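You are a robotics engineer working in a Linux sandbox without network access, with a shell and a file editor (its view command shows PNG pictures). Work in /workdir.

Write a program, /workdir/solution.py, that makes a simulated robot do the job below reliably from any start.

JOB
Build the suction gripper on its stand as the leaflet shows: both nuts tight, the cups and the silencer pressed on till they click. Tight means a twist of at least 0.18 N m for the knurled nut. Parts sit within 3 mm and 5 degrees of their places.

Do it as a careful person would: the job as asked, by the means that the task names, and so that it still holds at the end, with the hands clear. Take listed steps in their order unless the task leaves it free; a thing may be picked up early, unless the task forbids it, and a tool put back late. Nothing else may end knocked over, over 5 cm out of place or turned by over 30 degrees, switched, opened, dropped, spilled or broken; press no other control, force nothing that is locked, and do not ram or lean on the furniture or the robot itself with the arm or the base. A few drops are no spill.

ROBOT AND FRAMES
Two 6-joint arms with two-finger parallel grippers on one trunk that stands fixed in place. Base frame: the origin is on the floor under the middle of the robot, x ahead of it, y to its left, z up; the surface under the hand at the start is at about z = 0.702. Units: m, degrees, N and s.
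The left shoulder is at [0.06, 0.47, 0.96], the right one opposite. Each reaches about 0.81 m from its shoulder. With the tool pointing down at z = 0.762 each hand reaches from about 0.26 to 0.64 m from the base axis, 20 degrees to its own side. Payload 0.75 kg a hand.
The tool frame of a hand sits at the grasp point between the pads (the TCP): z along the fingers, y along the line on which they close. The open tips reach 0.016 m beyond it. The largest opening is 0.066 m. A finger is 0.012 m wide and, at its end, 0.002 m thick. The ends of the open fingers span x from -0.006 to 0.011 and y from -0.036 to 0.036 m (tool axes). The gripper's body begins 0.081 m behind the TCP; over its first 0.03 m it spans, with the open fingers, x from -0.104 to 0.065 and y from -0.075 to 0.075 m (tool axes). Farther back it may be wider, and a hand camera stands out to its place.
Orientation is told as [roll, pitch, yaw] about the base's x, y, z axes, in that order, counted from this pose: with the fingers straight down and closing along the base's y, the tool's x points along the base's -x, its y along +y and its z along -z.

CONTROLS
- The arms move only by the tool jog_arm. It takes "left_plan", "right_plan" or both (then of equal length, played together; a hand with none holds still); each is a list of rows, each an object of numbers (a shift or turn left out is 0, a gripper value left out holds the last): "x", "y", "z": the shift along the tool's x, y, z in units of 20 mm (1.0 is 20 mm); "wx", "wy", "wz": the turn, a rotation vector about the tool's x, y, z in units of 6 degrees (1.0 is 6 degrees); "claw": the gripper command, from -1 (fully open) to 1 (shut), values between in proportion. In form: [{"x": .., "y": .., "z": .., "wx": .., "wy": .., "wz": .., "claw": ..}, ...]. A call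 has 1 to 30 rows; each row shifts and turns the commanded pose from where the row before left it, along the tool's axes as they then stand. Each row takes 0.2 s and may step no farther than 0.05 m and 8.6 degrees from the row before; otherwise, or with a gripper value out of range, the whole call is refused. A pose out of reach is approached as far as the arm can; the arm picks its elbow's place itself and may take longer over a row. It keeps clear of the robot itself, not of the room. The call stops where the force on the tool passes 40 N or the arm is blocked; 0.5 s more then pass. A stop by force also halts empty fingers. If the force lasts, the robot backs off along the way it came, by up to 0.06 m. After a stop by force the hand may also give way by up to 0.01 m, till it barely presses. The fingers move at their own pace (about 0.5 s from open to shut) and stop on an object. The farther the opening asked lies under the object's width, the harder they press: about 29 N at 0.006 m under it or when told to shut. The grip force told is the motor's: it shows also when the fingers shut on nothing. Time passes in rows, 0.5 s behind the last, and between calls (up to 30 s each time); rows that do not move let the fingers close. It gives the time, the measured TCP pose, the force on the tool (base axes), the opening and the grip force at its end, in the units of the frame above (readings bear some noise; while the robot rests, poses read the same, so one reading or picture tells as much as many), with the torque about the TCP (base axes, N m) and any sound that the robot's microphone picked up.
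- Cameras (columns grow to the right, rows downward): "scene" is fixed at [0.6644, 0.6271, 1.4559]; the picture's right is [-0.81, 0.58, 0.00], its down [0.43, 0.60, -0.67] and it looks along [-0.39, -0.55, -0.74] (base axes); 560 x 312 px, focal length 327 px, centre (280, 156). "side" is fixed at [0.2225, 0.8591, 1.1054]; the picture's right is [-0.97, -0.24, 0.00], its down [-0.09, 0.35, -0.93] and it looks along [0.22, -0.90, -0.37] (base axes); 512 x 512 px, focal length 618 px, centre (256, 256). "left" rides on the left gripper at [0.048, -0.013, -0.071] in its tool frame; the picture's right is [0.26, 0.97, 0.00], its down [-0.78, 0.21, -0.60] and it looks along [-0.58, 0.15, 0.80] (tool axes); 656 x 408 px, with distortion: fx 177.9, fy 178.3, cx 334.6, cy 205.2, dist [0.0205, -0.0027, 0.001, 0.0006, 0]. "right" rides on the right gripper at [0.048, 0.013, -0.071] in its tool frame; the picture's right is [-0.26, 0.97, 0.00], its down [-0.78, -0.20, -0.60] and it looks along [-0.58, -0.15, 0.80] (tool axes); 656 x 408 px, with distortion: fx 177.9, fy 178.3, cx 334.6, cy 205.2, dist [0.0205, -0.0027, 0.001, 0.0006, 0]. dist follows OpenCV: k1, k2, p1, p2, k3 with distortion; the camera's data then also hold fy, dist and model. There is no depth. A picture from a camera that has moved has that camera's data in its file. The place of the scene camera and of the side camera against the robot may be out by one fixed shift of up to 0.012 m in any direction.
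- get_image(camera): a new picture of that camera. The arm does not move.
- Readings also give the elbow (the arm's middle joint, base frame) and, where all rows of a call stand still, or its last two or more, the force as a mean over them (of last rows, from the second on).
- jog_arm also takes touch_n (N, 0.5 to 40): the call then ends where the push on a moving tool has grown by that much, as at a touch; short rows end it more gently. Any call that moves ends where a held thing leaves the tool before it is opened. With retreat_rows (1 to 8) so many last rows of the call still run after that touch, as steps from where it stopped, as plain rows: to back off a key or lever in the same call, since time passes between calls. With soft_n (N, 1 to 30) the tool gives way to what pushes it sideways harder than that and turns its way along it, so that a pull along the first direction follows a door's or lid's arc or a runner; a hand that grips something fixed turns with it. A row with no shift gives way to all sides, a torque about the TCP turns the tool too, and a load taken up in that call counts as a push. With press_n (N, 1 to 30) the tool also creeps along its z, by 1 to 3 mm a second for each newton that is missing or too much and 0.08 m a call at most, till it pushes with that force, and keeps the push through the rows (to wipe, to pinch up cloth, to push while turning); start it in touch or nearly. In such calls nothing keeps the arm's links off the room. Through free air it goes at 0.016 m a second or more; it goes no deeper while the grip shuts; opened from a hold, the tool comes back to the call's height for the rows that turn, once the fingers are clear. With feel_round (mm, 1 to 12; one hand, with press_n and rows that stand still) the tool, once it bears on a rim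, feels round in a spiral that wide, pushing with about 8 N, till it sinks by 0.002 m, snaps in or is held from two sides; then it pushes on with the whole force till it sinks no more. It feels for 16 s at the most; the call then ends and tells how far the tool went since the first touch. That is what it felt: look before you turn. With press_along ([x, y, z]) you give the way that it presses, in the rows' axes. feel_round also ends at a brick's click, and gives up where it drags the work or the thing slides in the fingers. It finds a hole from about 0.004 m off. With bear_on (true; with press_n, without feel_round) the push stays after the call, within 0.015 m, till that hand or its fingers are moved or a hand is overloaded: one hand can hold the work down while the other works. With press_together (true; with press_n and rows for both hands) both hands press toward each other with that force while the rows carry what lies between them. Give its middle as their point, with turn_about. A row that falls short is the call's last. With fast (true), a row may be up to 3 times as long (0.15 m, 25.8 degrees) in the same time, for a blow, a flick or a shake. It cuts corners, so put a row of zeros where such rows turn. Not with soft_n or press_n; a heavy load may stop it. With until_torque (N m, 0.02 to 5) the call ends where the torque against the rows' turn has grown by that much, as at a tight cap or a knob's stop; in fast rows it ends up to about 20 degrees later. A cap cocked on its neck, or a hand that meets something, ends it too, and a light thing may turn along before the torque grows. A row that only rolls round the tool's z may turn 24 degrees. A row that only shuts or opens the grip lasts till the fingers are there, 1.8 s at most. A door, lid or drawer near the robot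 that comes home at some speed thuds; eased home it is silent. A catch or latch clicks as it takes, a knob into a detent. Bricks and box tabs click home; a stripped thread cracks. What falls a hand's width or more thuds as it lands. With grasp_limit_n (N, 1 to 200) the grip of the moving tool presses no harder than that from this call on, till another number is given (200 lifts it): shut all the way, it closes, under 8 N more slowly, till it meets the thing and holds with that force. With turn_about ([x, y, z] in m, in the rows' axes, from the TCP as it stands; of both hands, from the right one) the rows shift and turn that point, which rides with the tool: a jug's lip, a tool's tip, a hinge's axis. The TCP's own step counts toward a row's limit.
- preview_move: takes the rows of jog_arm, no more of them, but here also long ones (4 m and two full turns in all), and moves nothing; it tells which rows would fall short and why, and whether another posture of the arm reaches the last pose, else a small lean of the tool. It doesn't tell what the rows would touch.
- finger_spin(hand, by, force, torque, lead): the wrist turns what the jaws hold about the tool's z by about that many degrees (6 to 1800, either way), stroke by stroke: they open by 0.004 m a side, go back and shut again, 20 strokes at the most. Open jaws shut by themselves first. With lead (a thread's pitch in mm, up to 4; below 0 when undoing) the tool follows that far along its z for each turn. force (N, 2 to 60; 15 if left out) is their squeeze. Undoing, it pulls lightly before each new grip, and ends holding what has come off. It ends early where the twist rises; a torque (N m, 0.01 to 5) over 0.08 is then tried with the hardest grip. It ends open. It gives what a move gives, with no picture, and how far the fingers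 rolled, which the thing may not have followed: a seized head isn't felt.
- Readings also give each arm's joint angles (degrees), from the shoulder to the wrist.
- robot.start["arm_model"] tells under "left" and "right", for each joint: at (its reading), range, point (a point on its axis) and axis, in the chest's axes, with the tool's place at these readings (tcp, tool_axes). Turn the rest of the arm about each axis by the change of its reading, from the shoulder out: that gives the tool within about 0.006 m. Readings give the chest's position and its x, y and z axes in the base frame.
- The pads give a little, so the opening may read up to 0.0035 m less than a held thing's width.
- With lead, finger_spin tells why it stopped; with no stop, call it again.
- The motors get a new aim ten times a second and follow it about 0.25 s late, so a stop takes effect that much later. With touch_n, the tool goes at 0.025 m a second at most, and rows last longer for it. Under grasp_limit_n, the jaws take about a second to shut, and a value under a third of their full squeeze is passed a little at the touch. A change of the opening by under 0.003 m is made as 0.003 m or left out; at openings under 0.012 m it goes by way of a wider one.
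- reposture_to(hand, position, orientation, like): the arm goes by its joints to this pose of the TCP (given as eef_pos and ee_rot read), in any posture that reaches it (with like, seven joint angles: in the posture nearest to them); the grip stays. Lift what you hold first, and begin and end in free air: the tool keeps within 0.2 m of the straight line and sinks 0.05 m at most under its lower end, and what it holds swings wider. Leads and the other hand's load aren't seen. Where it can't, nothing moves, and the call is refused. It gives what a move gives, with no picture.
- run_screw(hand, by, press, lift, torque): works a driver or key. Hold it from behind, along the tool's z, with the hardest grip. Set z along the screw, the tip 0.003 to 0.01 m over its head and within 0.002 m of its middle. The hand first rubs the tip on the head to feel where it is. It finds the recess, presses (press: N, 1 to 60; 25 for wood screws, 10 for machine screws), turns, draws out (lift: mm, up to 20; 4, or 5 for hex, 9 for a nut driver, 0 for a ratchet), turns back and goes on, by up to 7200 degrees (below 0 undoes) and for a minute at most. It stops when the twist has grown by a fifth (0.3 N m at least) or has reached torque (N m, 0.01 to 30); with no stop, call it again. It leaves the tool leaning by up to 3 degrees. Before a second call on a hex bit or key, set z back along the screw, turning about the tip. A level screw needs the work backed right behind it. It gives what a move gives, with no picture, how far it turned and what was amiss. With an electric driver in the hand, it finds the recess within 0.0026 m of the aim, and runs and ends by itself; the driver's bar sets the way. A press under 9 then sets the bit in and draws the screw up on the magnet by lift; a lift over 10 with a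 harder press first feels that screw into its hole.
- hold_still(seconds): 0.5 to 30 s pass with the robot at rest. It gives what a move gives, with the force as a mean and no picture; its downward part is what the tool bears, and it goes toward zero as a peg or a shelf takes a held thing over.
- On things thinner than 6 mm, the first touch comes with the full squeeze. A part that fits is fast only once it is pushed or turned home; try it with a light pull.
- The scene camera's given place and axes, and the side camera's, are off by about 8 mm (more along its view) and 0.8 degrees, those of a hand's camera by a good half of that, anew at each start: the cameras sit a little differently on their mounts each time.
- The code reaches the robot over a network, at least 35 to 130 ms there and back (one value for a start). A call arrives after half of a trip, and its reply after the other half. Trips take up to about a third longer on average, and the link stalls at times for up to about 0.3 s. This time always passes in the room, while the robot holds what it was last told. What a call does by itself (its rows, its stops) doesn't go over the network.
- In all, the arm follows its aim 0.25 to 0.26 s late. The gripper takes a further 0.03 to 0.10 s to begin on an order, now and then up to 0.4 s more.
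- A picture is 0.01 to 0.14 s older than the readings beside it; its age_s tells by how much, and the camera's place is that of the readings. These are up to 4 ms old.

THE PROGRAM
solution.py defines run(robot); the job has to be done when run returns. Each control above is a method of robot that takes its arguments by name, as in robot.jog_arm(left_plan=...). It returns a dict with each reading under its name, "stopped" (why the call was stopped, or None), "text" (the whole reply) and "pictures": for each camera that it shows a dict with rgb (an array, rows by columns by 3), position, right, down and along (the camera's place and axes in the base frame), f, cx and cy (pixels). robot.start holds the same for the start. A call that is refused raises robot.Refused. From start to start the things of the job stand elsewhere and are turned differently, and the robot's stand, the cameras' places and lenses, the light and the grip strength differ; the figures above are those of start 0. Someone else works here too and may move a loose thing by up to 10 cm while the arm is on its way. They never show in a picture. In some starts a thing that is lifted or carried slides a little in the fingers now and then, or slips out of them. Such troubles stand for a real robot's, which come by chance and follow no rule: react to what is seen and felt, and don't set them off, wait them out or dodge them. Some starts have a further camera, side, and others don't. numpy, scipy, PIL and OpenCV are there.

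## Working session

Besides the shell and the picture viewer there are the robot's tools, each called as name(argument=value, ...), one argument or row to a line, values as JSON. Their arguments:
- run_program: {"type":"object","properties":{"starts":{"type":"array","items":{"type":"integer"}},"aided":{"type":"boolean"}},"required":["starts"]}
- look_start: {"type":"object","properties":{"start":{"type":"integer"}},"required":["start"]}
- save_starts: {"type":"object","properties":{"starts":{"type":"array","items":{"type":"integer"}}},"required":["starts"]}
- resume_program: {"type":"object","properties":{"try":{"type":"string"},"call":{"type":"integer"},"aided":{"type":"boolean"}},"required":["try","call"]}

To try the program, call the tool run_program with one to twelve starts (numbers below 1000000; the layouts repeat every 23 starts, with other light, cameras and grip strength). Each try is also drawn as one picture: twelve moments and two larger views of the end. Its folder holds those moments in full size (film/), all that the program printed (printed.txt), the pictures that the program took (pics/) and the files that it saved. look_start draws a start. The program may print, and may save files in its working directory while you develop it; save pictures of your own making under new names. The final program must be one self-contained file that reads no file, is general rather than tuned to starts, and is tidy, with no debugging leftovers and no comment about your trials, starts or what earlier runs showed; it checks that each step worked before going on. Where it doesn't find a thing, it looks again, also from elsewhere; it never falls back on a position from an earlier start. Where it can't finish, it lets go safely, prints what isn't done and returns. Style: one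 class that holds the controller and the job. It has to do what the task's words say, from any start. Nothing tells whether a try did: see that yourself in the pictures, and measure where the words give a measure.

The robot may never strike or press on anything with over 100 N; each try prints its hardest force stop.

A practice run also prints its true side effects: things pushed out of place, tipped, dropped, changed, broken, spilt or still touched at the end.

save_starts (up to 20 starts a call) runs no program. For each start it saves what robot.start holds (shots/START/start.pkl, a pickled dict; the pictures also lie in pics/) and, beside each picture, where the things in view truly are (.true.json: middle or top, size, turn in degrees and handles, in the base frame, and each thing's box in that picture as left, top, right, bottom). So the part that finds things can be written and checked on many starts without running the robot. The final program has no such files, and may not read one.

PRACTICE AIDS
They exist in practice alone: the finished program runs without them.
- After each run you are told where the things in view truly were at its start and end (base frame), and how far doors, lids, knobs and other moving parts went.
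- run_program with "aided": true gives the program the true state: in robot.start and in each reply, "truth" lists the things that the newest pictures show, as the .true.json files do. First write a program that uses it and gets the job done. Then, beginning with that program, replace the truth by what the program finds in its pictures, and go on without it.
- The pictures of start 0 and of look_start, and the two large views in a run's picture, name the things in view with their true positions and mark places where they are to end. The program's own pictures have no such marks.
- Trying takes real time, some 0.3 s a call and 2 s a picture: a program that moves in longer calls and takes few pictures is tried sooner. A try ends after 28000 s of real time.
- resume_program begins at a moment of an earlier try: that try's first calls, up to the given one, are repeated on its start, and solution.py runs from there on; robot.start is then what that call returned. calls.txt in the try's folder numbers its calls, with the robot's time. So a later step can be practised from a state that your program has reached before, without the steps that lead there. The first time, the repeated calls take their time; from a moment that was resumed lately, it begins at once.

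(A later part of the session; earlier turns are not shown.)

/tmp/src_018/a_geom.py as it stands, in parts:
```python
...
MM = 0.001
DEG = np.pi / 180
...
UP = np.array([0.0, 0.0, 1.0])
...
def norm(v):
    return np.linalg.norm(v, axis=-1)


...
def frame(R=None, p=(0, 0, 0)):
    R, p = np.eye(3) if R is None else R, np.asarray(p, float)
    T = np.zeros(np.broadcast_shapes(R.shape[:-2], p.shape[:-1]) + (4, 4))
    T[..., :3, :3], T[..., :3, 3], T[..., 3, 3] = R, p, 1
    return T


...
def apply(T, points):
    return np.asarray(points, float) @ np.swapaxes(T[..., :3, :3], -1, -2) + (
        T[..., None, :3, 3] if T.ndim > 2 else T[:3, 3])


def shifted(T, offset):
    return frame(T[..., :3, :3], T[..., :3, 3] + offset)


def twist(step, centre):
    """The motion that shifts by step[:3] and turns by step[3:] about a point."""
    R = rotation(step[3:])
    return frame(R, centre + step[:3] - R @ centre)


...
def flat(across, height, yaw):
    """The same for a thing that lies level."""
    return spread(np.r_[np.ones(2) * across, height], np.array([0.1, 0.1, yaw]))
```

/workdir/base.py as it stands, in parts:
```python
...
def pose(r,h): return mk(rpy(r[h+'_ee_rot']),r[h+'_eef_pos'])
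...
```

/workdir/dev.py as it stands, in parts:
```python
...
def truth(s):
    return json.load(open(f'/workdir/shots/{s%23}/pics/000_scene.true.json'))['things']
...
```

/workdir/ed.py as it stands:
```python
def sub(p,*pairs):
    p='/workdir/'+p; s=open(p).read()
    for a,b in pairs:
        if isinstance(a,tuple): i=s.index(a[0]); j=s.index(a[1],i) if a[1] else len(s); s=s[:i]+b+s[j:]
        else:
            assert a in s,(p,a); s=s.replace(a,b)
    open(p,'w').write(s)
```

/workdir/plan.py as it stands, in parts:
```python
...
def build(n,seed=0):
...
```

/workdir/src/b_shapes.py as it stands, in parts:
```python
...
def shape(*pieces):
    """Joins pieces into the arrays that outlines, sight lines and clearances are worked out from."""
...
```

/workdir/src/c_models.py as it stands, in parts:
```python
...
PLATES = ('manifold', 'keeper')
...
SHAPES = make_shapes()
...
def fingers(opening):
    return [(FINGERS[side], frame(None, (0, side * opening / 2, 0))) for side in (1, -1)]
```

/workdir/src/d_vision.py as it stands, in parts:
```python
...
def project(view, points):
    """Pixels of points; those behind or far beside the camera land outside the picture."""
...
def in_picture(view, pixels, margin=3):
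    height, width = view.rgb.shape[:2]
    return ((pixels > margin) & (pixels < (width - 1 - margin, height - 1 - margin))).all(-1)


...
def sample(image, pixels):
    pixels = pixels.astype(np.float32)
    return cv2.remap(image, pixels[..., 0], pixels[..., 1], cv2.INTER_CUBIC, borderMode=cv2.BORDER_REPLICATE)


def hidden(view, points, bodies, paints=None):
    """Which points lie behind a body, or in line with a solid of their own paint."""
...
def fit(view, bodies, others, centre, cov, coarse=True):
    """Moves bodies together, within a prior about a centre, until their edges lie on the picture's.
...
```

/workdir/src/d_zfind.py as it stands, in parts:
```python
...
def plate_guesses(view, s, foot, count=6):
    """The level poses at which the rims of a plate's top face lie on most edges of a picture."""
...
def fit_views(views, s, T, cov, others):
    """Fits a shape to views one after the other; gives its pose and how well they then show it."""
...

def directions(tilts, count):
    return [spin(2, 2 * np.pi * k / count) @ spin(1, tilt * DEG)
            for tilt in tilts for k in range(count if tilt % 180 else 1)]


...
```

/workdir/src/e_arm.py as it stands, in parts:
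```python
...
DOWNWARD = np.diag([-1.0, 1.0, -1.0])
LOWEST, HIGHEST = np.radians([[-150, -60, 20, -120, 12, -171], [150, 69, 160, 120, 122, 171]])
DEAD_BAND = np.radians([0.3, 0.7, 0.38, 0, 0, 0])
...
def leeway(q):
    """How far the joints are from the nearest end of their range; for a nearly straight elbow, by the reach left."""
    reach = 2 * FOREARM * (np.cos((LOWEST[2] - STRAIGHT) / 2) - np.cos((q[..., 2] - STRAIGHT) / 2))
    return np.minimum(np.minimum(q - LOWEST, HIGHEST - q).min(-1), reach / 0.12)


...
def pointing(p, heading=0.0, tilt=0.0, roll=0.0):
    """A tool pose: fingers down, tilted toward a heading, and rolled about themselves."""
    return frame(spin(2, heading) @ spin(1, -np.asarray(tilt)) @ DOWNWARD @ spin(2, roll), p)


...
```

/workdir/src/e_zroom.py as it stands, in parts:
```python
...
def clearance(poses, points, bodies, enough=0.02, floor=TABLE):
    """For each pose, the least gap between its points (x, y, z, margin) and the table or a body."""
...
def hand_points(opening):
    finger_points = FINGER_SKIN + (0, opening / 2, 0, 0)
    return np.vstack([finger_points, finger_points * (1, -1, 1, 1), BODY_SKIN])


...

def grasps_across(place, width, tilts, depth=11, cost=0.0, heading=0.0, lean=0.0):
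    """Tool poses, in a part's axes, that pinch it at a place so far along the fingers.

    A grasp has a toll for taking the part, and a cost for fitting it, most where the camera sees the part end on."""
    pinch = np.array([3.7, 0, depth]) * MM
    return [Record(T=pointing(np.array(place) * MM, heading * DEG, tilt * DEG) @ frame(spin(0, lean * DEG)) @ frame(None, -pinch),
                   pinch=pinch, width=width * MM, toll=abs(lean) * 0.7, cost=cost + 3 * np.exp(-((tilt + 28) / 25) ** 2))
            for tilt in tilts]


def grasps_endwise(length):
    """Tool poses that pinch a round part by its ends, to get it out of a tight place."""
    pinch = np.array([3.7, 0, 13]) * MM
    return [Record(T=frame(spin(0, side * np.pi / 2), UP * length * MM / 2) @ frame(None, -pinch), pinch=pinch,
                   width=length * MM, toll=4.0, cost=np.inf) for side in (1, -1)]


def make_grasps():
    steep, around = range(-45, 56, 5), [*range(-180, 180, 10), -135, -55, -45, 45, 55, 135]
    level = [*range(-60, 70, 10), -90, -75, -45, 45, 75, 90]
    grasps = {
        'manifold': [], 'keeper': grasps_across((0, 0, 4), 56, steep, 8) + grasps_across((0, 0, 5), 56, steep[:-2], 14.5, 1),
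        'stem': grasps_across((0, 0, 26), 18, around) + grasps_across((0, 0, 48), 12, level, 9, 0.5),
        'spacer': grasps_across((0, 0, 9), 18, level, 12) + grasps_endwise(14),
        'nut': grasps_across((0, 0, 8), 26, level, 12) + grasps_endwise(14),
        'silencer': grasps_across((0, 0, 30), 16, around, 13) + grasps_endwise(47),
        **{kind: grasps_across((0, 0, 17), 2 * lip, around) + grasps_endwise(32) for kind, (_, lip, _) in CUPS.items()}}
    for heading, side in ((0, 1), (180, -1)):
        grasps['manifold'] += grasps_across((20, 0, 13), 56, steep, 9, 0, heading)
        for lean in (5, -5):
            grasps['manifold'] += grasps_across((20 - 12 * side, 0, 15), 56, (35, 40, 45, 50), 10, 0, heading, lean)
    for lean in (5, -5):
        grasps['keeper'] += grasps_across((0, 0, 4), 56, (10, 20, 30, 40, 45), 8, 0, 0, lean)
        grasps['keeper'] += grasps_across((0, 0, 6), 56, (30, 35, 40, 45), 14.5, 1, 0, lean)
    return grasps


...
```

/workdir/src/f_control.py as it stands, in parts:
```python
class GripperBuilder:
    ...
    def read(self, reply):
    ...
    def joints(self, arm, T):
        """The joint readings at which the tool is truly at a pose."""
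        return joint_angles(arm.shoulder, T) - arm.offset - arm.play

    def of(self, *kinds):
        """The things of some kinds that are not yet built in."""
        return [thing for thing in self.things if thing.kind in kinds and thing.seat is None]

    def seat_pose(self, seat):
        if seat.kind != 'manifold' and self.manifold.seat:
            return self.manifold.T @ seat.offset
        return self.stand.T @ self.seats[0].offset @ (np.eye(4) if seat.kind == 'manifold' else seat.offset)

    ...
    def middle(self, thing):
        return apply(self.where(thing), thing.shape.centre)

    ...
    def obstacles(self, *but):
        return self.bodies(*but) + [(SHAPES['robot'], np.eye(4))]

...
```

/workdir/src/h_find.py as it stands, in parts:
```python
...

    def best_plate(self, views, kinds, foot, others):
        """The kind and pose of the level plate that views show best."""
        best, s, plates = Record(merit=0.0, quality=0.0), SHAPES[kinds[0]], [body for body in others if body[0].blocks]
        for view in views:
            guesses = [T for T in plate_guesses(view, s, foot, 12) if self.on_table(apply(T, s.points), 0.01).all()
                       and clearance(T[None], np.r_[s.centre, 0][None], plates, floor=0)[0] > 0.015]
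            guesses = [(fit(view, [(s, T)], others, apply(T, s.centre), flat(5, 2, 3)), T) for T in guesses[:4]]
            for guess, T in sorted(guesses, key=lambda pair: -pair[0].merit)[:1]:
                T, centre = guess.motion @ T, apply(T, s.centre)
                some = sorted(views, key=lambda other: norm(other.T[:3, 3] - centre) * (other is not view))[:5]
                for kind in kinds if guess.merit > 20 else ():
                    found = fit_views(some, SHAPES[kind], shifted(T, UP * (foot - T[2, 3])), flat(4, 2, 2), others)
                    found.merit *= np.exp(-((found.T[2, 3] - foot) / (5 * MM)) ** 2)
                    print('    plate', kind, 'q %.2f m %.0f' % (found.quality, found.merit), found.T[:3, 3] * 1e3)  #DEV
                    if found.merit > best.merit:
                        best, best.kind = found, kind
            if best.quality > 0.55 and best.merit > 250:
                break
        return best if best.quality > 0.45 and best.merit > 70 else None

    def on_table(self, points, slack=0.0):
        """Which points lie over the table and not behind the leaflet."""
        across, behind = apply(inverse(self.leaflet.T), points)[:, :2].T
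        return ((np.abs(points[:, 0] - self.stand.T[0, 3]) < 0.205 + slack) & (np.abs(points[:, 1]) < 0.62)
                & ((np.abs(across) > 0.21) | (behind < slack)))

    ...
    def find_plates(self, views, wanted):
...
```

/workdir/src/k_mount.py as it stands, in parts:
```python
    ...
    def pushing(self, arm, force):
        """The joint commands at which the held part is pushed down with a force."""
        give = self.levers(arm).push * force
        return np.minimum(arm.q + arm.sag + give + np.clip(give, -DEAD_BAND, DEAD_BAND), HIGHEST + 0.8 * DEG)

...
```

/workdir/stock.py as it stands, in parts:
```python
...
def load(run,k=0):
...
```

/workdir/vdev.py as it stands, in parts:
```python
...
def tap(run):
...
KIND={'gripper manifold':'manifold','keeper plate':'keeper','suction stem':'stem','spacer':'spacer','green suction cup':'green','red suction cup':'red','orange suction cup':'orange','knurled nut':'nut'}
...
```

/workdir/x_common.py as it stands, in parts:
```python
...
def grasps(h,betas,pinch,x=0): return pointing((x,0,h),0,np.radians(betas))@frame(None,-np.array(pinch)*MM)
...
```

```bash
cd /workdir; cat src/l_job.py src/z_run.py; cat lg.sh plan.py
```

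```text
    # ------------------------------------------------------------ the job

    def small_parts(self):
        return [thing for thing in self.of(*GRASPS) if thing.kind not in PLATES and not thing.lost]

    def set_aside(self, thing):
        seat = next(seat for seat in self.seats if seat.kind == thing.kind and seat.thing is None)
        return self.carry(thing, seat, aside=True)

    def meets(self, thing, rooms):
        return clearance(thing.T[None], part_points(thing.shape, np.eye(4)), rooms, floor=0)[0] < 0

    def in_the_way(self, seat):
        """The loose parts that lie on a plate that is to be lifted, or that the manifold would hit or shut in."""
        rooms = [(room_over(plate.shape), plate.T) for plate in self.of(seat.kind) if plate.kind in PLATES and not plate.lost]
        blockers = [thing for thing in self.small_parts() if self.meets(thing, rooms)]
        for thing in self.small_parts() if seat.kind == 'manifold' else ():
            stack = [(STACK, self.stand.T)]
            if clearance(thing.T[None], np.zeros((1, 4)), stack, 0.2, floor=0)[0] < 0.2:
                now, later = (min(self.take_costs(arm, thing, self.obstacles(thing) + more, 1).min() for arm in self.arms)
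                              for more in ([], stack))
                blockers += [thing] * bool(self.meets(thing, stack) or later > min(now + 3, 12))
        return sorted(blockers, key=lambda thing: -self.middle(thing)[2])

    def hindrances(self, thing):
        """The loose parts that lie so near a part that they may keep the fingers off it."""
        rim = part_points(thing.shape, np.eye(4))
        gaps = [(clearance(self.where(thing)[None], rim, [(other.shape, other.T)], 0.06, floor=0)[0], other)
                for other in self.small_parts() if other is not thing and other.holder is None]
        return [other for gap, other in sorted(gaps, key=lambda pair: pair[0]) if gap < 0.05]

    def advance(self, seat):
        """Does the next thing that brings a part to a seat."""
        if seat.thing:
            return self.screw(seat)
        for arm in self.arms:
            if arm.held:
                fit_for_seat = arm.held.kind == seat.kind and arm.held.unseen < 2
                return self.carry(arm.held, seat) if fit_for_seat else self.set_aside(arm.held)
        if any(self.set_aside(thing) for thing in self.in_the_way(seat)):
            return
        parts = sorted(self.of(seat.kind), key=lambda thing: thing.lost)
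        if parts[0].lost:
            return self.seek(parts[0])
        parts = [thing for thing in parts if not thing.lost]
        if len(parts) > 1:
            parts.sort(key=lambda thing: self.route(thing, seat, direct=True) + thing.failures)
        for self.current in parts:
            if self.carry(self.current, seat):
                return
        if not any(self.set_aside(other) for thing in parts for other in self.hindrances(thing)):
            raise RuntimeError('no grasp was found')

    def back_off(self):
        """After a setback: frees the fingers unless they carry a part, and lifts the hand."""
        for arm in self.arms:
            if not arm.parked:
                if arm.held is None:
                    self.grip(arm, max(arm.width, arm.ajar))
                    self.line(arm, self.tool(arm) @ frame(None, (0, 0, -0.02)), 0.012, free=False)
                self.rise(arm, float(np.clip(TABLE + 0.14 - self.tool(arm)[2, 3], 0.01, 0.05)))

    def fill(self, seat):
        """Goes on, through a limited number of legs and setbacks, till a seat has its part."""
        for _ in range(MOST_TRIES):
            if self.reply['time_s'] > self.deadline:
                raise RuntimeError(f'the time ran out ({self.trouble})')
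            try:
                self.current = None
                self.advance(seat)
            except (RuntimeError, self.robot.Refused) as trouble:
                print('  SETBACK', trouble, self.sounds())  #DEV
                self.trouble = trouble
                if self.current:
                    self.current.failures += 1
                self.back_off()
            if seat.done:
                return
        raise RuntimeError(f'too many tries ({self.trouble})')

    def survey(self):
        views = self.take_bearings() + self.sweep()
        self.review(views, [])
        self.take_stock([view for view in views if view.T[2, 3] < TABLE + 0.33], list(SHAPES))
        self.floor = TABLE + 0.025

    def withdraw(self):
        """Puts down what the hands still hold and takes them clear of the work."""
        for arm in self.arms:
            for _ in range(3):
                try:
                    if arm.held:
                        arm.held.unseen += 1
                        self.set_aside(arm.held)
                    self.park(arm)
                    break
                except (RuntimeError, self.robot.Refused):
                    self.back_off()

    def build(self):
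        """Does the leaflet's steps in their order, and says what is left if one cannot be done."""
        try:
            self.survey()
            for seat in self.seats:
                self.fill(seat)
        except (RuntimeError, self.robot.Refused) as trouble:
            print(f'Stopped: {trouble}. Not done:', ', '.join(seat.kind for seat in self.seats if not seat.done))
        self.withdraw()


def run(robot):
    GripperBuilder(robot).build()
#!/bin/bash
# lg.sh RUN [from-pattern] : condensed log
sed -n "/${2:-== seat}/,\$p" /workdir/runs/$1/log.txt | sed 's/np.float64//g; s/  */ /g; s/\[ /[/g; s/ \]/]/g' | cut -c1-${W:-190}
# offline planner test: python3 plan.py 0 1 2 ...   (kinematics only)
from vdev import *
import io,contextlib
STANDS=pickle.load(open('/workdir/stands.pkl','rb'))
STANDS.update({0:(.455,.07),3:(.505,.02),2:(.505,-.03),4:(.455,.07),9:(.405,.07),14:(.505,-.18),7:(.555,-.03),13:(.455,-.03),21:(.405,.02),22:(.555,-.13),18:(.455,-.08),15:(.455,.07),12:(.455,.02),8:(.505,.02)})
def build(n,seed=0):
    st=pickle.load(open(f'/workdir/shots/{n}/start.pkl','rb')); b=GripperBuilder(Record(start=st,Refused=KeyError)); rng=np.random.default_rng(n+100*seed)
    def put(kind,T): t=next(t for t in b.of(kind) if t.lost); t.T,t.lost,t.sure=T,False,True; return t
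    put('stand',frame(spin(2,-np.pi/2),(*STANDS[n],TABLE))); put('leaflet',b.stand.T@frame(None,(0.02,0.11,0)))
    tr=truth(n); stems=[]
    for t in tr:
        k=KIND.get(t['name']); c=np.array(t['centre'])
        if k=='manifold': put(k,tpose(t))
        elif k=='keeper': put(k,tpose(t)); put('feet',shifted(tpose(t),-UP*.014))
        elif k in('stem','spacer'): put(k,frame(None,c-SHAPES[k].centre)); stems.append(c); yaw=t['yaw']
        elif k:
            best=None
            for h in rng.random(30)*2*np.pi:
                R=spin(2,h)@spin(1,t['tilt']*DEG); T=frame(R,c-R@SHAPES[k].centre); g=clearance(T[None],part_points(SHAPES[k],np.eye(4)),b.bodies(),floor=0)[0]
                if best is None or g>best[0]: best=g,T
                if g>0.001: break
            put(k,best[1])
    R=spin(2,(yaw+90)*DEG); put('rack',frame(R,np.r_[np.mean(stems,0)[:2],TABLE]+R@[.025,0,0]))
    for t in b.things:
        while t.lost and t.kind!='board':
            p=np.array([b.stand.T[0,3]+rng.uniform(-.18,.1),rng.uniform(.15,.45) if t.kind=='silencer' else rng.uniform(-.45,-.1),0])
            T=resting(t.shape,spin(2,rng.random()*6.3)@spin(1,DEG*(91 if t.kind=='silencer' else rng.choice([0,0,90]))),p)
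            if clearance(T[None],part_points(t.shape,np.eye(4)),b.obstacles(),floor=0)[0]>.006: t.T,t.lost,t.sure=T,False,True
    b.log=[]
    def take(leg):
        arm,t=leg.arm,leg.thing; t.origin=t.T=t.T@leg.start; arm.held,t.holder,t.grasp,t.unseen=t,arm,leg.grasp,0
        t.T=twist(np.r_[rng.normal()*MM,0,rng.normal()*MM,0,rng.normal()*(0.7 if t.kind in PLATES else 2)*DEG,0],leg.grasp.pinch)@inverse(leg.grasp.T); b.log.append('%s%s%.0f'%(t.kind[:3],leg.arm.name[0].upper(),leg.cost)+'s'*bool(leg.skew)+'e'*bool(leg.grasp.toll==4)+'l'*bool(leg.grasp.toll==3.5))
    def put_down(arm,goal): t=arm.held; arm.held=t.holder=None; t.T=goal@twist(np.r_[rng.normal(size=2)*2*MM*(goal[2,2]>.9),0,0,0,0],np.zeros(3)); t.failures+=.2; b.log.append('v' if goal[2,2]>.9 else '_')
    def mount(arm,seat):
        t=arm.held; tool=b.seat_pose(seat)@inverse(t.T); arm.held=t.holder=None; t.T=b.seat_pose(seat); b.log[-1]+='(%.0f)'%(np.arccos(-tool[2,2])/DEG)
        t.seat,seat.thing,seat.done=seat,t,True
        if seat.kind=='nut': w=max((b.window(a,seat,g) for a in b.arms for g in TURNING_GRASPS),key=lambda w:w.merit); b.log[-1]+='w%d/%d'%(15*len(w.turns)-15,w.grasp.cost*10)
    b.take,b.put_down,b.mount=take,put_down,mount; b.back_off=lambda:b.log.append('!'); b.sounds=lambda:''
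    return b
if __name__=='__main__':
    for n in map(int,sys.argv[1:]):
        b=build(n%23,n//23); t0=time.process_time(); res='ok'
        with contextlib.redirect_stdout(io.StringIO()):
            try:
                for k,seat in enumerate(b.seats): b.fill(seat)
            except RuntimeError as e: res='FAIL %d %s %s'%(k,seat.kind,e)
        print(n,STANDS[n%23],res,'cpu %.0f'%(time.process_time()-t0),' '.join(b.log[:70]),flush=True)
```

```bash
cd /workdir; cat stock.py; ls runs | tail -14; python3 - <<'E'
import pickle
print(pickle.load(open('/workdir/stands.pkl','rb')))
E
for r in runs/021*; do grep -m1 '  stand \[' $r/log.txt | cut -c1-45 | sed "s|^|$r|"; done
```

```text
# offline take_stock on the views of a logged try:  python3 stock.py RUN [k]
from vdev import *
def load(run,k=0):
    st,L=tap(run); f=sorted(glob.glob(f'/workdir/runs/{run}/stock_*.pkl'),key=lambda f:int(f.split('_')[-1][:-4]))[k]
    b=GripperBuilder.__new__(GripperBuilder); vars(b).update(pickle.load(open(f,'rb'))); b.robot=None; b.snapped=False
    for s in b.seats: s.proud=getattr(s,'proud',0)
    for t in b.things: t.shape=SHAPES[t.kind]
    for v in b._views:
        l=[l for l in L if l['n']==v.n]
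        p=dict(l[0]['r']['pictures'][v.arm.name],rgb=rgb(run,l[0])) if l and l[0]['name']=='get_image' else st['pictures'][v.arm.name]
        v.rgb=p['rgb']; v.gain=make_view(p,None).gain; v.blinds=[(s,inverse(v.arm.mount)@T) for s,T in fingers(v.width)]
    b.circle=lambda point,*a,**k: (print('      (circle)'),showing(b._views,point,[],0.35)[:3])[1]
    return b,b._views
if __name__=='__main__':
    b,V=load(sys.argv[1],int(sys.argv[2]) if len(sys.argv)>2 else 0); t=time.time(); b.take_stock(V,list(SHAPES)); print('missing',[t.kind for t in b.things if t.lost],'cpu',time.time()-t)
019_start3
020_start3
021_start0
021_start1
021_start11
021_start13
021_start2
021_start22
021_start4
021_start5
021_start6
021_start7
021_start8
021_start9
{0: (0.455, np.float64(0.12)), 1: (0.505, np.float64(0.07)), 2: (0.505, np.float64(-0.03)), 3: (0.555, np.float64(0.02)), 4: (0.455, np.float64(0.07)), 5: (0.555, np.float64(-0.03)), 6: (0.555, np.float64(0.02)), 7: (0.555, np.float64(0.02)), 8: (0.505, np.float64(-0.03)), 9: (0.355, np.float64(0.07)), 10: (0.455, np.float64(-0.08)), 11: (0.455, np.float64(-0.08)), 12: (0.455, np.float64(0.02)), 13: (0.405, np.float64(-0.03)), 14: (0.455, np.float64(-0.23)), 15: (0.405, np.float64(0.07)), 16: (0.505, np.float64(0.02)), 17: (0.555, np.float64(0.12)), 18: (0.455, np.float64(-0.03)), 19: (0.455, np.float64(0.07)), 20: (0.505, np.float64(0.02)), 21: (0.405, np.float64(0.02)), 22: (0.605, np.float64(-0.08))}
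runs/021_start0  stand [455.9   73.9  702.12] leaflet [ 29.4
runs/021_start1  stand [503.17  65.86 702.04] leaflet [-34.8
runs/021_start11  stand [454.5  -83.71 701.93] leaflet [ 53.4
runs/021_start13  stand [454.25 -30.25 701.96] leaflet [-32.3
runs/021_start2  stand [502.53 -23.89 702.03] leaflet [ -4.5
runs/021_start22  stand [ 554.54 -123.44  701.94] leaflet [-2
runs/021_start4  stand [453.07  67.27 702.07] leaflet [ 29.1
runs/021_start5  stand [558.8  -31.68 701.86] leaflet [ 20.9
runs/021_start6  stand [554.73  18.04 701.93] leaflet [  0.1
runs/021_start7  stand [557.35 -30.93 701.92] leaflet [  4.7
runs/021_start8  stand [505.46  22.18 702.  ] leaflet [-14.2
runs/021_start9  stand [406.22  66.77 702.19] leaflet [ 25.7
```

```bash
cd /workdir; python3 - <<'E'
from ed import sub
sub('src/d_zfind.py',("def directions(tilts, count):",'''def blueness(views, s, T):
    """The share of a plate's top face that views show blue."""
    low, high = s.blocks[0].corners[[1, 7]] * (0.9, 0.75, 1)
    points = apply(T, np.stack(np.meshgrid(*np.linspace(low, high, 9).T[:2], high[2]), -1).reshape(-1, 3))
    blue = [np.zeros(1)]
    for view in views:
        pixels = project(view, points)
        colours = sample(view.rgb, pixels[None])[0] * view.gain
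        shown = in_picture(view, pixels) & ~hidden(view, points, [(s, view.T @ T) for s, T in view.blinds])
        blue.append((colours[:, 2] > 1.35 * colours[:, 0])[shown])
    return np.concatenate(blue).mean()


def directions(tilts, count):'''))
sub('src/h_find.py',(("    def best_plate(","    def on_table("),'''    def best_plate(self, views, kinds, foot, others):
        """The kind and pose of the level plate that views show best; the manifold alone is blue."""
        best, s, plates = Record(merit=0.0, quality=0.0), SHAPES[kinds[0]], [body for body in others if body[0].blocks]
        half_turns = [twist(np.r_[0, 0, 0, UP * np.pi], about) for about in (np.zeros(3), s.centre) if kinds == ['manifold']]
        for view in views:
            guesses = [T for T in plate_guesses(view, s, foot, 12) if self.on_table(apply(T, s.points), 0.01).all()
                       and clearance(T[None], np.r_[s.centre, 0][None], plates, floor=0)[0] > 0.015
                       and (blueness([view], s, T) > 0.5) == (kinds == ['manifold'])]
            guesses = [(fit(view, [(s, T)], others, apply(T, s.centre), flat(5, 2, 3)), T) for T in guesses[:4]]
            for guess, T in sorted(guesses, key=lambda pair: -pair[0].merit)[:1]:
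                T, centre = guess.motion @ T, apply(T, s.centre)
                some = sorted(views, key=lambda other: norm(other.T[:3, 3] - centre) * (other is not view))[:5]
                for kind, turn in product(kinds, [np.eye(4), *half_turns]) if guess.merit > 20 else ():
                    found = fit_views(some, SHAPES[kind], shifted(T, UP * (foot - T[2, 3])) @ turn, flat(4, 2, 2), others)
                    found.merit *= np.exp(-((found.T[2, 3] - foot) / (5 * MM)) ** 2)
                    print('    plate', kind, 'q %.2f m %.0f blue %.2f' % (found.quality, found.merit, blueness(some, SHAPES[kind], found.T)), found.T[:3, 3] * 1e3)  #DEV
                    if found.merit > best.merit:
                        best, best.kind = found, kind
            if best.quality > 0.7 and best.merit > 250:
                break
        return best if best.quality > 0.45 and best.merit > 70 else None

'''))
E
cat vdev.py | head -30
cat > /tmp/p.py <<'E'
import sys; sys.path.insert(0,'/workdir')
from stock import *
import io,contextlib
for run in sys.argv[1:]:
    b,V=load(run); t=time.process_time(); o=io.StringIO()
    with contextlib.redirect_stdout(o): b.find_plates(V,list(SHAPES))
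    L=o.getvalue().split('\n'); out=[]; cur=[]
    for l in L:
        if 'plate' in l: cur.append(l.split())
        if 'found' in l:
            k=l.split()[1]; c=sorted([x for x in cur if x[1]==k],key=lambda x:-float(x[5])); cur=[]
            out.append('%s n%d '%(k[:4],len(c))+' '.join('q%s/m%s/b%s'%(x[3],x[5],x[7]) for x in c[:2 if k=='manifold' else 1]))
    tr={x['name']:np.array(x['centre']) for x in truth(int(run.split('start')[1])%23)}
    err=[(KIND[n][:4],round(norm((b.middle(b.of(KIND[n])[0])-c)[:2])*1e3)) for n,c in tr.items() if KIND.get(n) in PLATES]
    print(run,'cpu %.0f'%(time.process_time()-t),' | '.join(out),err,flush=True)
E
nproc; ls runs | grep 021 | xargs -P 4 -n 3 python3 /tmp/p.py
```

```text
import os,sys,time,pickle,glob,json
os.environ.setdefault('OMP_NUM_THREADS','1'); os.environ.setdefault('OPENBLAS_NUM_THREADS','1')
for f in sorted(glob.glob('/workdir/src/[a-e]_*.py')): exec(compile(open(f).read(),f,'exec'))
from dev import sheet,log,gam,truth,loadpic
np.set_printoptions(suppress=True,linewidth=220,precision=2)
def rpose(r,h):
    a=np.array(r[h+'_ee_rot'])*DEG; return frame(spin(2,a[2])@spin(1,a[1])@spin(0,a[0])@np.diag([-1.,1,-1]),r[h+'_eef_pos'])
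def draw(view,bodies,others=[],s=3,crop=True,edges=None,pad=12):
    e=edges or visible_edges(view,bodies,others)
    im=np.clip(view.rgb*view.gain*190,0,255).astype(np.uint8)
    lo,hi=np.zeros(2,int),np.array(im.shape[1::-1])
    if crop and len(e.pixels): lo=np.maximum(e.pixels.min(0)-pad,0).astype(int); hi=np.minimum(e.pixels.max(0)+pad,hi).astype(int)
    if s>20: s=s/max(hi-lo)
    im=cv2.resize(im[lo[1]:hi[1],lo[0]:hi[0]],None,fx=s,fy=s,interpolation=cv2.INTER_CUBIC)
    for i,u in enumerate(e.pixels):
        ok=e.found[i] if hasattr(e,'found') else True
        cv2.circle(im,tuple(np.rint(((u-lo+.5)*s-.5)*8).astype(int)),8,(0,255,0) if ok else (255,0,255),-1,cv2.LINE_AA,3)
    return im
def blinds(mount,w):
    return [(FINGERS[s],inverse(mount)@frame(None,(0,s*w/2,0))) for s in(1,-1)]
def mounts(L):
    out={}
    for h in('left','right'):
        its=[l for l in L if l['kind']=='pic' and l['tag']=='claw' and l['h']==h and l['r'][h+'_grip_width']>0.02]
        M0=inverse(rpose(its[0]['r'],h))@camera_pose(its[0]['pic']); M=M0; cov=spread(4,.4)
        for l in its:
            v=make_view(l['pic'],M); w=l['r'][h+'_grip_width']
            r=fit(v,[(FINGERS[s],frame(None,(0,s*w/2,0))) for s in(1,-1)],[],M[:3,3],cov)
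            if r.share>.8: M=inverse(r.motion)@M; cov=r.cov*1.5
        out[h]=M
2
021_start4 cpu 5 mani n3 q1.01/m987/b0.98 q0.70/m678/b0.86 | keep n1 q0.91/m778/b0.00 | rack n1 q0.76/m327/b0.00 | boar n2 q0.87/m322/b0.00 [('mani', 2), ('keep', 3)]
021_start7 cpu 15 mani n3 q0.89/m290/b0.91 q0.43/m202/b0.94 | keep n1 q0.86/m519/b0.00 | boar n3 q0.80/m372/b0.00 | rack n14 q0.67/m181/b0.00 [('mani', 1), ('keep', 4)]
021_start13 cpu 15 mani n3 q0.90/m748/b0.97 q0.70/m526/b0.94 | keep n1 q0.94/m669/b0.00 | boar n3 q0.87/m347/b0.00 | rack n10 q0.68/m249/b0.00 [('mani', 2), ('keep', 2)]
021_start0 cpu 15 mani n3 q1.01/m973/b0.94 q0.63/m593/b0.87 | keep n1 q0.85/m612/b0.00 | rack n4 q0.75/m311/b0.00 | boar n14 q0.63/m308/b0.00 [('mani', 3), ('keep', 7)]
021_start2 cpu 5 mani n3 q0.98/m730/b0.98 q0.69/m500/b0.90 | keep n1 q0.92/m855/b0.00 | boar n1 q0.89/m465/b0.00 | rack n1 q0.79/m304/b0.00 [('mani', 8), ('keep', 6)]
021_start5 cpu 19 mani n3 q0.94/m668/b0.96 q0.64/m449/b0.94 | keep n1 q0.86/m431/b0.00 | boar n6 q0.80/m372/b0.00 | rack n15 q0.66/m249/b0.00 [('mani', 4), ('keep', 5)]
021_start1 cpu 9 mani n3 q0.97/m593/b0.96 q0.69/m398/b0.88 | keep n1 q0.87/m524/b0.00 | boar n1 q0.93/m378/b0.00 | rack n6 q0.75/m301/b0.00 [('mani', 3), ('keep', 7)]
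021_start8 cpu 11 mani n3 q0.91/m502/b0.98 q0.55/m333/b0.82 | keep n1 q0.92/m590/b0.00 | boar n1 q0.77/m263/b0.00 | rack n4 q0.70/m292/b0.00 [('mani', 2), ('keep', 4)]
021_start9 cpu 6 mani n3 q1.00/m557/b0.95 q0.67/m364/b0.87 | keep n1 q0.89/m774/b0.00 | boar n1 q0.75/m312/b0.00 | rack n1 q0.72/m282/b0.00 [('mani', 6), ('keep', 4)]
021_start22 cpu 15 mani n3 q0.94/m527/b0.96 q0.58/m314/b0.86 | keep n1 q0.95/m846/b0.00 | boar n1 q0.85/m378/b0.00 | rack n14 q0.79/m241/b0.00 [('mani', 5), ('keep', 4)]
021_start6 cpu 11 mani n3 q0.98/m509/b0.97 q0.84/m393/b0.97 | keep n1 q0.84/m630/b0.00 | boar n4 q0.85/m360/b0.00 | rack n7 q0.72/m263/b0.00 [('mani', 1), ('keep', 2)]
021_start11 cpu 15 mani n3 q0.98/m572/b0.96 q0.69/m334/b0.95 | keep n1 q1.02/m683/b0.00 | boar n1 q0.74/m350/b0.00 | rack n16 q0.70/m338/b0.00 [('mani', 3), ('keep', 5)]
```

```bash
cd /workdir; python3 - <<'E'
from ed import sub
sub('src/e_zroom.py',(("def grasps_across(","def grasps_endwise("),'''def grasps_across(place, width, tilts, depth=11, cost=0.0, heading=0.0, toll=0.0):
    """Tool poses, in a part's axes, that pinch it at a place so far along the fingers.

    A grasp has a toll for taking the part, and a cost for fitting it, most where the camera sees the part end on."""
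    pinch = np.array([3.7, 0, depth]) * MM
    return [Record(T=pointing(np.array(place) * MM, heading * DEG, tilt * DEG) @ frame(None, -pinch), pinch=pinch,
                   width=width * MM, toll=toll, cost=cost + 3 * np.exp(-((tilt + 28) / 25) ** 2))
            for tilt in tilts]


'''),(("    for heading, side in ((0, 1), (180, -1)):","    return grasps\n"),'''    for heading, side in ((0, 1), (180, -1)):
        grasps['manifold'] += grasps_across((20, 0, 13), 56, steep, 9, 0, heading)
        for offset in (8, 16, 24):
            grasps['manifold'] += grasps_across((20 - offset * side, 0, 14), 56, range(30, 56, 5), 10, 0, heading, (offset / 11) ** 2)
    for offset in (12, 24, 34):
        grasps['keeper'] += grasps_across((-offset, 0, 4), 56, range(10, 51, 5), 8, 0, 0, (offset / 18) ** 2)
        grasps['keeper'] += grasps_across((-offset, 0, 5), 56, range(25, 46, 5), 14.5, 1, 0, (offset / 18) ** 2)
'''))
s=open('plan.py').read()
s=s.replace("8:(.505,.02)})","8:(.505,.02),11:(.455,-.08),1:(.505,.07)})").replace("+'l'*bool(leg.grasp.toll==3.5)","+('o%.0f'%(1e3*abs(apply(leg.grasp.T,leg.grasp.pinch)[0]-t.shape.centre[0])) if t.kind in PLATES else '')")
s=s.replace("' '.join(b.log[:70])","' '.join(x for x in b.log[:70] if not os.environ.get('P') or x[:3] in os.environ['P'] or x=='!')")
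open('plan.py','w').write(s)
E
(P=man,kee python3 plan.py 5 6 7 22 17 3 > /tmp/p1.txt &  P=man,kee python3 plan.py 1 2 8 16 20 14 > /tmp/p2.txt; wait); cat /tmp/p1.txt /tmp/p2.txt | sed 's/np.float64//'
```

```text
5 (0.555, (-0.03)) ok cpu 8 manL11o0 manR6o8(39) keeR7o12(35)
6 (0.555, (0.02)) ok cpu 17 manL36o0 manL36o0 manL36o0 manL36o0 manL36o0 manR33o24(50) keeR14o0 keeL9o12(40)
7 (0.555, -0.03) ok cpu 10 manL11o0 manR6o8(41) keeR6o12(40)
22 (0.555, -0.13) ok cpu 11 manR10o8 manR4o0(9) keeR4o0(16)
17 (0.555, (0.12)) ok cpu 7 manL8o0 manL3o8(30) keeR12o0 keeL7o12(36)
3 (0.505, 0.02) ok cpu 7 manL5o8(35) keeR5o12(40)
1 (0.505, 0.07) ok cpu 9 manL3o0(20) keeR8o24(45)
2 (0.505, -0.03) ok cpu 7 manL8o0 manR3o0(25) keeR4o12(21)
8 (0.505, 0.02) ok cpu 5 manL4o8(36) keeR5o12(35)
16 (0.505, (0.02)) ok cpu 8 manL4o8(36) keeR5o12(39)
20 (0.505, (0.02)) ok cpu 5 manL6o0(31) keeR5o12(40)
14 (0.505, -0.18) ok cpu 7 manL9o8 manR2o0(15) keeR3o0(5)
```

```bash
cd /workdir; cat > /tmp/q.py <<'E'
import sys; sys.path.insert(0,'/workdir')
from plan import *
b=build(6); seat=b.seats[0]; t=b.manifold; pose=b.seat_pose(seat); bodies=b.obstacles(t)
print(pose[:3,3],b.leaflet.T[:3,3])
for arm,heading,side in ((b.arms[0],0,1),(b.arms[1],180,-1)):
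  for off in (0,8,16,24,30):
    row=[]
    for tilt in (30,35,40,45,50,55):
        g=grasps_across((20-off*side,0,14),56,[tilt],10,0,heading)[0]; T=pose@g.T
        q=[b.joints(arm,P) for P in (T,T@frame(None,(0,0,-.045)),shifted(T,UP*.055))]
        gap=min(clearance(P[None],hand_points(o),bodies,.012)[0] for P,o in ((T,.064),(T,.054),(T@frame(None,(0,0,-.045)),.064)))
        row.append('%d: %s g%.1f'%(tilt,'/'.join('%.0f'%(leeway(x)/DEG) for x in q),gap*1e3))
    print(arm.name,off,' | '.join(row),(q[0]/DEG).round())
E
python3 /tmp/q.py; W=150 ./lg.sh 021_start6 'seat 0' | grep -v 'hint\|closer\|stand\|^ #' | head -34
```

```text
[0.56 0.02 0.73] [0.67 0.   0.7 ]
left 0 30: -13/-5/-9 g6.2 | 35: -14/1/-9 g6.0 | 40: -8/4/-1 g6.0 | 45: -5/5/2 g6.0 | 50: -4/5/3 g6.1 | 55: -4/5/3 g-1.4 [-31.  73.  41. -63.  52.  94.]
left 8 30: -13/-1/-9 g6.2 | 35: -10/3/-3 g6.0 | 40: -5/5/1 g6.0 | 45: -3/6/3 g6.0 | 50: -3/6/4 g6.1 | 55: -3/6/5 g-1.4 [-31.  72.  43. -64.  52.  96.]
left 16 30: -13/2/-9 g6.2 | 35: -6/5/0 g6.0 | 40: -3/7/3 g6.0 | 45: -2/7/5 g6.0 | 50: -1/7/6 g6.1 | 55: -2/6/6 g-1.4 [-30.  71.  46. -65.  52.  98.]
left 24 30: -8/4/-3 g6.2 | 35: -3/6/3 g6.0 | 40: -1/8/5 g6.0 | 45: -0/8/6 g6.0 | 50: -0/8/7 g6.1 | 55: -0/7/7 g0.4 [-29.  69.  48. -66.  52. 100.]
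left 30 30: -5/5/0 g6.2 | 35: -2/7/4 g6.0 | 40: 0/9/6 g6.0 | 45: 1/9/7 g6.0 | 50: 1/9/8 g6.1 | 55: 0/8/7 g6.2 [-29.  69.  50. -66.  52. 101.]
right 0 30: -13/-4/-9 g6.2 | 35: -14/2/-9 g6.0 | 40: -8/4/-1 g6.0 | 45: -5/5/2 g6.0 | 50: -4/5/3 g6.1 | 55: -4/5/3 g-1.4 [ 31.  73.  41.  63.  52. -94.]
right 8 30: -13/-1/-9 g6.2 | 35: -10/3/-3 g6.0 | 40: -5/5/1 g6.0 | 45: -3/6/3 g6.0 | 50: -3/6/4 g6.1 | 55: -3/6/5 g-1.4 [ 31.  72.  44.  64.  52. -96.]
right 16 30: -13/2/-9 g7.8 | 35: -6/5/0 g7.4 | 40: -3/7/3 g7.0 | 45: -2/7/5 g6.8 | 50: -1/7/6 g6.6 | 55: -2/6/6 g-1.4 [ 30.  71.  46.  65.  52. -98.]
right 24 30: -8/4/-2 g11.6 | 35: -3/6/3 g11.6 | 40: -1/8/5 g11.6 | 45: -0/8/6 g11.4 | 50: 0/8/7 g7.5 | 55: -0/7/7 g5.4 [  29.   69.   49.   66.   52. -100.]
right 30 30: -5/5/0 g12.0 | 35: -2/7/4 g12.0 | 40: 0/9/6 g12.0 | 45: 1/9/7 g11.0 | 50: 1/9/8 g9.9 | 55: 0/8/8 g9.0 [  29.   69.   50.   66.   52. -101.]
== seat 0 manifold call 99 t 211 cpu 77
 route red [564.17 -62.48 727.88] 8.4 right skew 0 toll 0.0 beta 30 h 17 (array([405.86, -360. , 702.]), array([0., 0., 1.]))
 manifold 1.00/29 q0.72 [0.1 -0.5 -1.1 -0.1 -0. 0.]
 keeper 0.79/22 q0.74 [0.3 -0.1 0.4 -0. -0.1 -0.]
 red 0.93/88 q0.68 [-0.2 1.7 -0.3 -0. 0.6 -0.]
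 manifold BAD 1.00/9 q0.59 [0.2 0.2 0.4 0. -0. -0.]
 keeper BAD 0.77/10 q0.61 [0. -0.3 0.3 0. -0. -0.1]
 red 0.83/90 q0.61 [-0.2 -0.3 0.3 -0.4 0.5 0.]
 shut red miss [0.88 0.23 0.67 0.03 0.29 0.08] w 23.0 4.6
 red 0.82/85 q0.46 [-0.6 -0.5 1.4 0.6 0.4 -0.1]
 manifold 1.00/49 q0.78 [-0.2 -0.1 -0.3 -0. -0. 0.]
 keeper BAD 0.90/9 q0.61 [0.2 -0.2 0.4 -0. -0. -0.]
 TRUE red suction cup [-1.22 1.05 -0.6] tilt 1 est 2
 route red held 6.6 right skew 0 toll 0.0 beta 27 h 17 (array([405.98, -360. , 702.]), array([0., 0., 1.]))
 red 0.78/83 q0.51 [0.2 -0. 0. 0.5 0.4 0.]
 keeper 0.90/246 q0.89 [-0. 0.5 0.5 0.1 -0.1 0.1]
 TRUE red suction cup [1.46 -1.32 0.14] tilt 2 est 1
 red 0.83/86 q0.48 [-0.1 0.2 -0.1 -0.4 -0.2 0.2]
 keeper 0.91/64 q0.77 [-0.3 0.1 -0.3 -0. -0. 0.1]
 TRUE red suction cup [0.71 -1.61 -0.49] tilt 2 est 0
 put red [0.94 2.41 0.68 0.39 -0.05 0.24]
 keeper 0.90/195 q0.85 [0.6 -0.1 0.4 0. -0.1 -0.]
 red 0.97/103 q0.70 [0.4 0.4 -0.9 -0.7 0.1 0.]
 route manifold [503.84 187.88 729.24] 14.2 left skew 0 toll 3.5 beta 45 h 15 seat
 manifold 1.00/231 q1.01 [0.5 -1.3 0.4 -0.3 -0. -0.]
 manifold 1.00/231 q1.01 [0.1 0.1 -0. -0.1 0. 0.1]
 manifold 1.00/230 q1.00 [-0.2 -0.3 0.1 -0. 0. 0.]
 manifold 1.00/230 q1.00 [-0. 0. 0. 0. 0. 0.]
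 shut manifold miss [-0.94 -0.19 -0.65 0.18 -0.18 0.19] w 56.6 32.9
 manifold 0.99/152 q0.88 [-0.5 0. 0.2 0.1 -0.3 -0.1]
 route manifold held 7.2 left skew 0 toll 3.5 beta 35 h 14 seat
 manifold 1.00/147 q0.91 [0. -0.1 -0.4 1.1 -0. 0.4]
 manifold 1.00/146 q0.91 [0.1 -0.1 -0.1 0. -0.1 0.1]
 hover [-0.56 2.22 22.28 1.27 -0.06 0.1] w 56.6
```

```bash
cd /workdir; cat > /tmp/q2.py <<'E'
import sys; sys.path.insert(0,'/workdir')
from vdev import *
st=pickle.load(open('/workdir/shots/6/start.pkl','rb')); print(st['arm_model']['left']['range'])
for run in sorted(os.listdir('/workdir/runs')):
    if run.startswith('021'):
        st,L=tap(run); m=max((l['r'][h+'_joint angles'][1],l['n'],h) for l in L for h in('left','right') if h+'_joint angles' in l['r'])
        print(run,m,sum('out of reach' in l['r']['text'] for l in L),end='; ')
E
python3 /tmp/q2.py
```

```text
[[-175.0, 175.0], [-104.0, 70.0], [0.0, 0.0], [2.0, 178.0], [-175.0, 175.0], [-105.0, 126.0], [-175.0, 175.0]]
021_start0 (65.2, 1170, 'left') 0; 021_start1 (65.1, 274, 'left') 0; 021_start11 (66.7, 160, 'right') 0; 021_start13 (63.8, 308, 'left') 0; 021_start2 (66.6, 676, 'left') 1; 021_start22 (66.7, 463, 'left') 0; 021_start4 (63.4, 124, 'left') 0; 021_start5 (66.9, 132, 'right') 0; 021_start6 (71.0, 1094, 'right') 0; 021_start7 (64.3, 60, 'right') 0; 021_start8 (67.4, 1633, 'left') 0; 021_start9 (63.3, 18, 'right') 0; 
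```

```bash
cd /workdir; python3 - <<'E'
from ed import sub
sub('src/e_arm.py',("[150, 69, 160, 120, 122, 171]","[150, 69.8, 160, 120, 122, 171]"))
sub('src/k_mount.py',("HIGHEST + 0.8 * DEG)","HIGHEST)"))
sub('src/e_zroom.py',("for offset in (8, 16, 24):","for offset in (8, 16, 22, 27):"))
E
(P=man,kee python3 plan.py 6 29 52 5 > /tmp/p1.txt &  P=man,kee python3 plan.py 75 17 7 21 > /tmp/p2.txt; wait); cat /tmp/p1.txt /tmp/p2.txt | sed 's/np.float64//'; W=170 ./lg.sh 021_start2 'seat 10' | grep -v 'hint\|closer\|manifold [01B]\|stand\|keeper\|^ #' | head -50
```

```text
6 (0.555, (0.02)) ok cpu 9 manL23o27(50) keeR13o0 keeL8o12(39)
29 (0.555, (0.02)) ok cpu 8 manL23o27(50) keeR13o0 keeL8o12(41)
52 (0.555, (0.02)) ok cpu 10 manL23o27(50) keeR13o0 keeL8o12(40)
5 (0.555, (-0.03)) ok cpu 8 manL10o0 manR5o8(39) keeR7o12(35)
75 (0.555, (0.02)) ok cpu 8 manL23o27(50) keeR13o0 keeL8o12(41)
17 (0.555, (0.12)) ok cpu 6 manL8o0(15) keeR11o0 keeL7o12(30)
7 (0.555, -0.03) ok cpu 10 manL10o0 manR5o8(41) keeR6o12(40)
21 (0.405, 0.02) FAIL 15 green too many tries (no grasp was found) cpu 7 manL3o0(10) keeR3o12(14) ! ! ! ! ! ! ! ! ! ! ! ! ! ! ! ! ! !
== seat 10 nut call 617 t 904 cpu 93
 route nut [395.45 -345.75 716.64] 15.2 right skew 0 toll 0.0 beta 90 h 8 (array([373.79, -27. , 714.8]), array([0., 1., 0.]))
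 nut 0.91/85 q0.71 [1.5 -0.3 7.1 -0.7 -4.4 3.6]
 nut 0.81/75 q0.51 [0.2 0. -0.1 0.1 -0.2 -0.4]
 shut nut miss [-0.18 -1.28 0.22 0.05 0.02 -0.26] w 21.9 33.3
 nut 0.95/62 q0.90 [0.6 -1.2 -2.5 0.9 5.7 -0.9]
 route nut held 14.2 right skew 0 toll 0.0 beta 45 h 9 (array([373.79, -27. , 714.8]), array([0., 1., 0.]))
 nut 0.91/72 q0.81 [0.1 -0.3 -1.3 1. -0. 0.1]
 nut 0.84/67 q0.60 [0.1 -0. -0.4 5. -0.1 0.2]
 put nut [2.57 -0.21 3.76 0.21 -0.27 0.05]
 nut 0.96/88 q0.68 [-3.3 -3.5 -3.2 0.3 0. -0.3]
 seek nut stage 0 [373.07 -23.65 715.42]
 found nut [372.52 -22.77 716.59] axis [0.01 1. 0.06] q 0.58
 route nut [372.52 -22.77 716.59] 6.9 left skew 0 toll 0.0 beta 45 h 8 seat
 nut 0.82/80 q0.65 [-1.3 0.5 -0. 2.5 0.1 -1.1]
 nut 0.90/83 q0.68 [0.1 0.1 1.2 -0.5 -0.1 0.9]
 shut nut miss [-0.09 0.69 -0.8 -0.12 0.19 -0.07] w 24.1 33.1
 nut 0.94/47 q0.63 [0.1 0.2 -0.4 -5.3 0.2 -0.]
 route nut held 6.2 left skew 0 toll 0.0 beta 38 h 7 seat
 nut BAD 0.80/43 q0.24 [0.1 -0.4 -0.1 -0.1 0.1 0.]
 nut BAD 0.71/20 q0.03 [0.3 -2.3 -0.9 10.5 0.7 -0.5]
 nut 0.88/43 q0.28 [0.4 -1.3 -0.3 -0.1 0.4 0.]
 nut 0.90/43 q0.42 [0. -0.4 -0.1 0. 0.3 -0.1]
 hover [0.04 -1.2 19.51 -0.05 0.26 0.31] w 24.1
 landed [-0.12 1.8 -0.59 0.03 -0.21 -0.11] slow [0.28 -0.96] [0.6, 0.0, 2.2]
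 RUB nut 0 [1.68 0.16 -4.29 -1.17 -0.68 0.54] [-1.5, -0.1, 1.0]
 nut 0.90/35 q0.35 [-0.1 0.3 -0. 0.4 0.1 0.]
 pushed [0.89 -0.58 -9.6 -0.97 -0.61 0.6] [-2.5, 1.7, 2.3] []
 CHECK nut q 0.01 [-0.36 -0.05 2.19 -3.19 4.25 -0.06]
 CHECK nut q -0.07 [0.18 -0.86 1.53 -4.25 1.79 0.02]
 CHECK nut q -0.05 [0.55 -0.18 4.11 0.65 -0.59 -0.05]
 SETBACK a part does not sit at its place []
 seek nut stage 0 [504.01 61.89 762.]
 seek nut stage 1 [504.01 61.89 762.]
 SHORT path 0
 SHORT path 5
 seek nut stage 2 [504.01 61.89 762.]
 SETBACK a part (nut) was not found []
 route nut [321.77 -191.12 707.39] 8.7 right skew 0 toll 0.0 beta 0 h 8 (array([374.05, -20. , 702.]), array([0., 0., 1.]))
 nut 0.86/101 q0.73 [0.9 -0.9 2.7 3.8 4.1 0.2]
 nut 0.86/101 q0.73 [0.2 -0.7 -2.1 -1.6 1.5 0.1]
 shut nut miss [0.32 0.15 -0.46 -0.42 -0.05 -0.17] w 24.5 33.7
 nut 0.72/77 q0.66 [-0.3 -0. 0.1 -0.9 -0.3 0.]
 route nut held 7.5 right skew 0 toll 0.0 beta -1 h 7 (array([374.04, -20. , 702.]), array([0., 0., 1.]))
 nut 0.92/98 q0.80 [-0.1 -0.3 -0.7 -0.7 -0.7 0.]
 nut 0.90/94 q0.74 [-0.1 -0.2 -0.3 -0.2 -0.3 0.]
 put nut [-0.25 0.8 -1.01 -0. -0. -0.3]
 nut 0.92/109 q0.70 [0.3 -1.2 -3.6 3.6 -0.9 0.]
 route nut [374.09 -20.4 704.5] 3.3 left skew 0 toll 0.0 beta 20 h 8 seat
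 nut 0.94/108 q0.83 [-0.6 0.8 3.6 -0.7 1.6 0.2]
```

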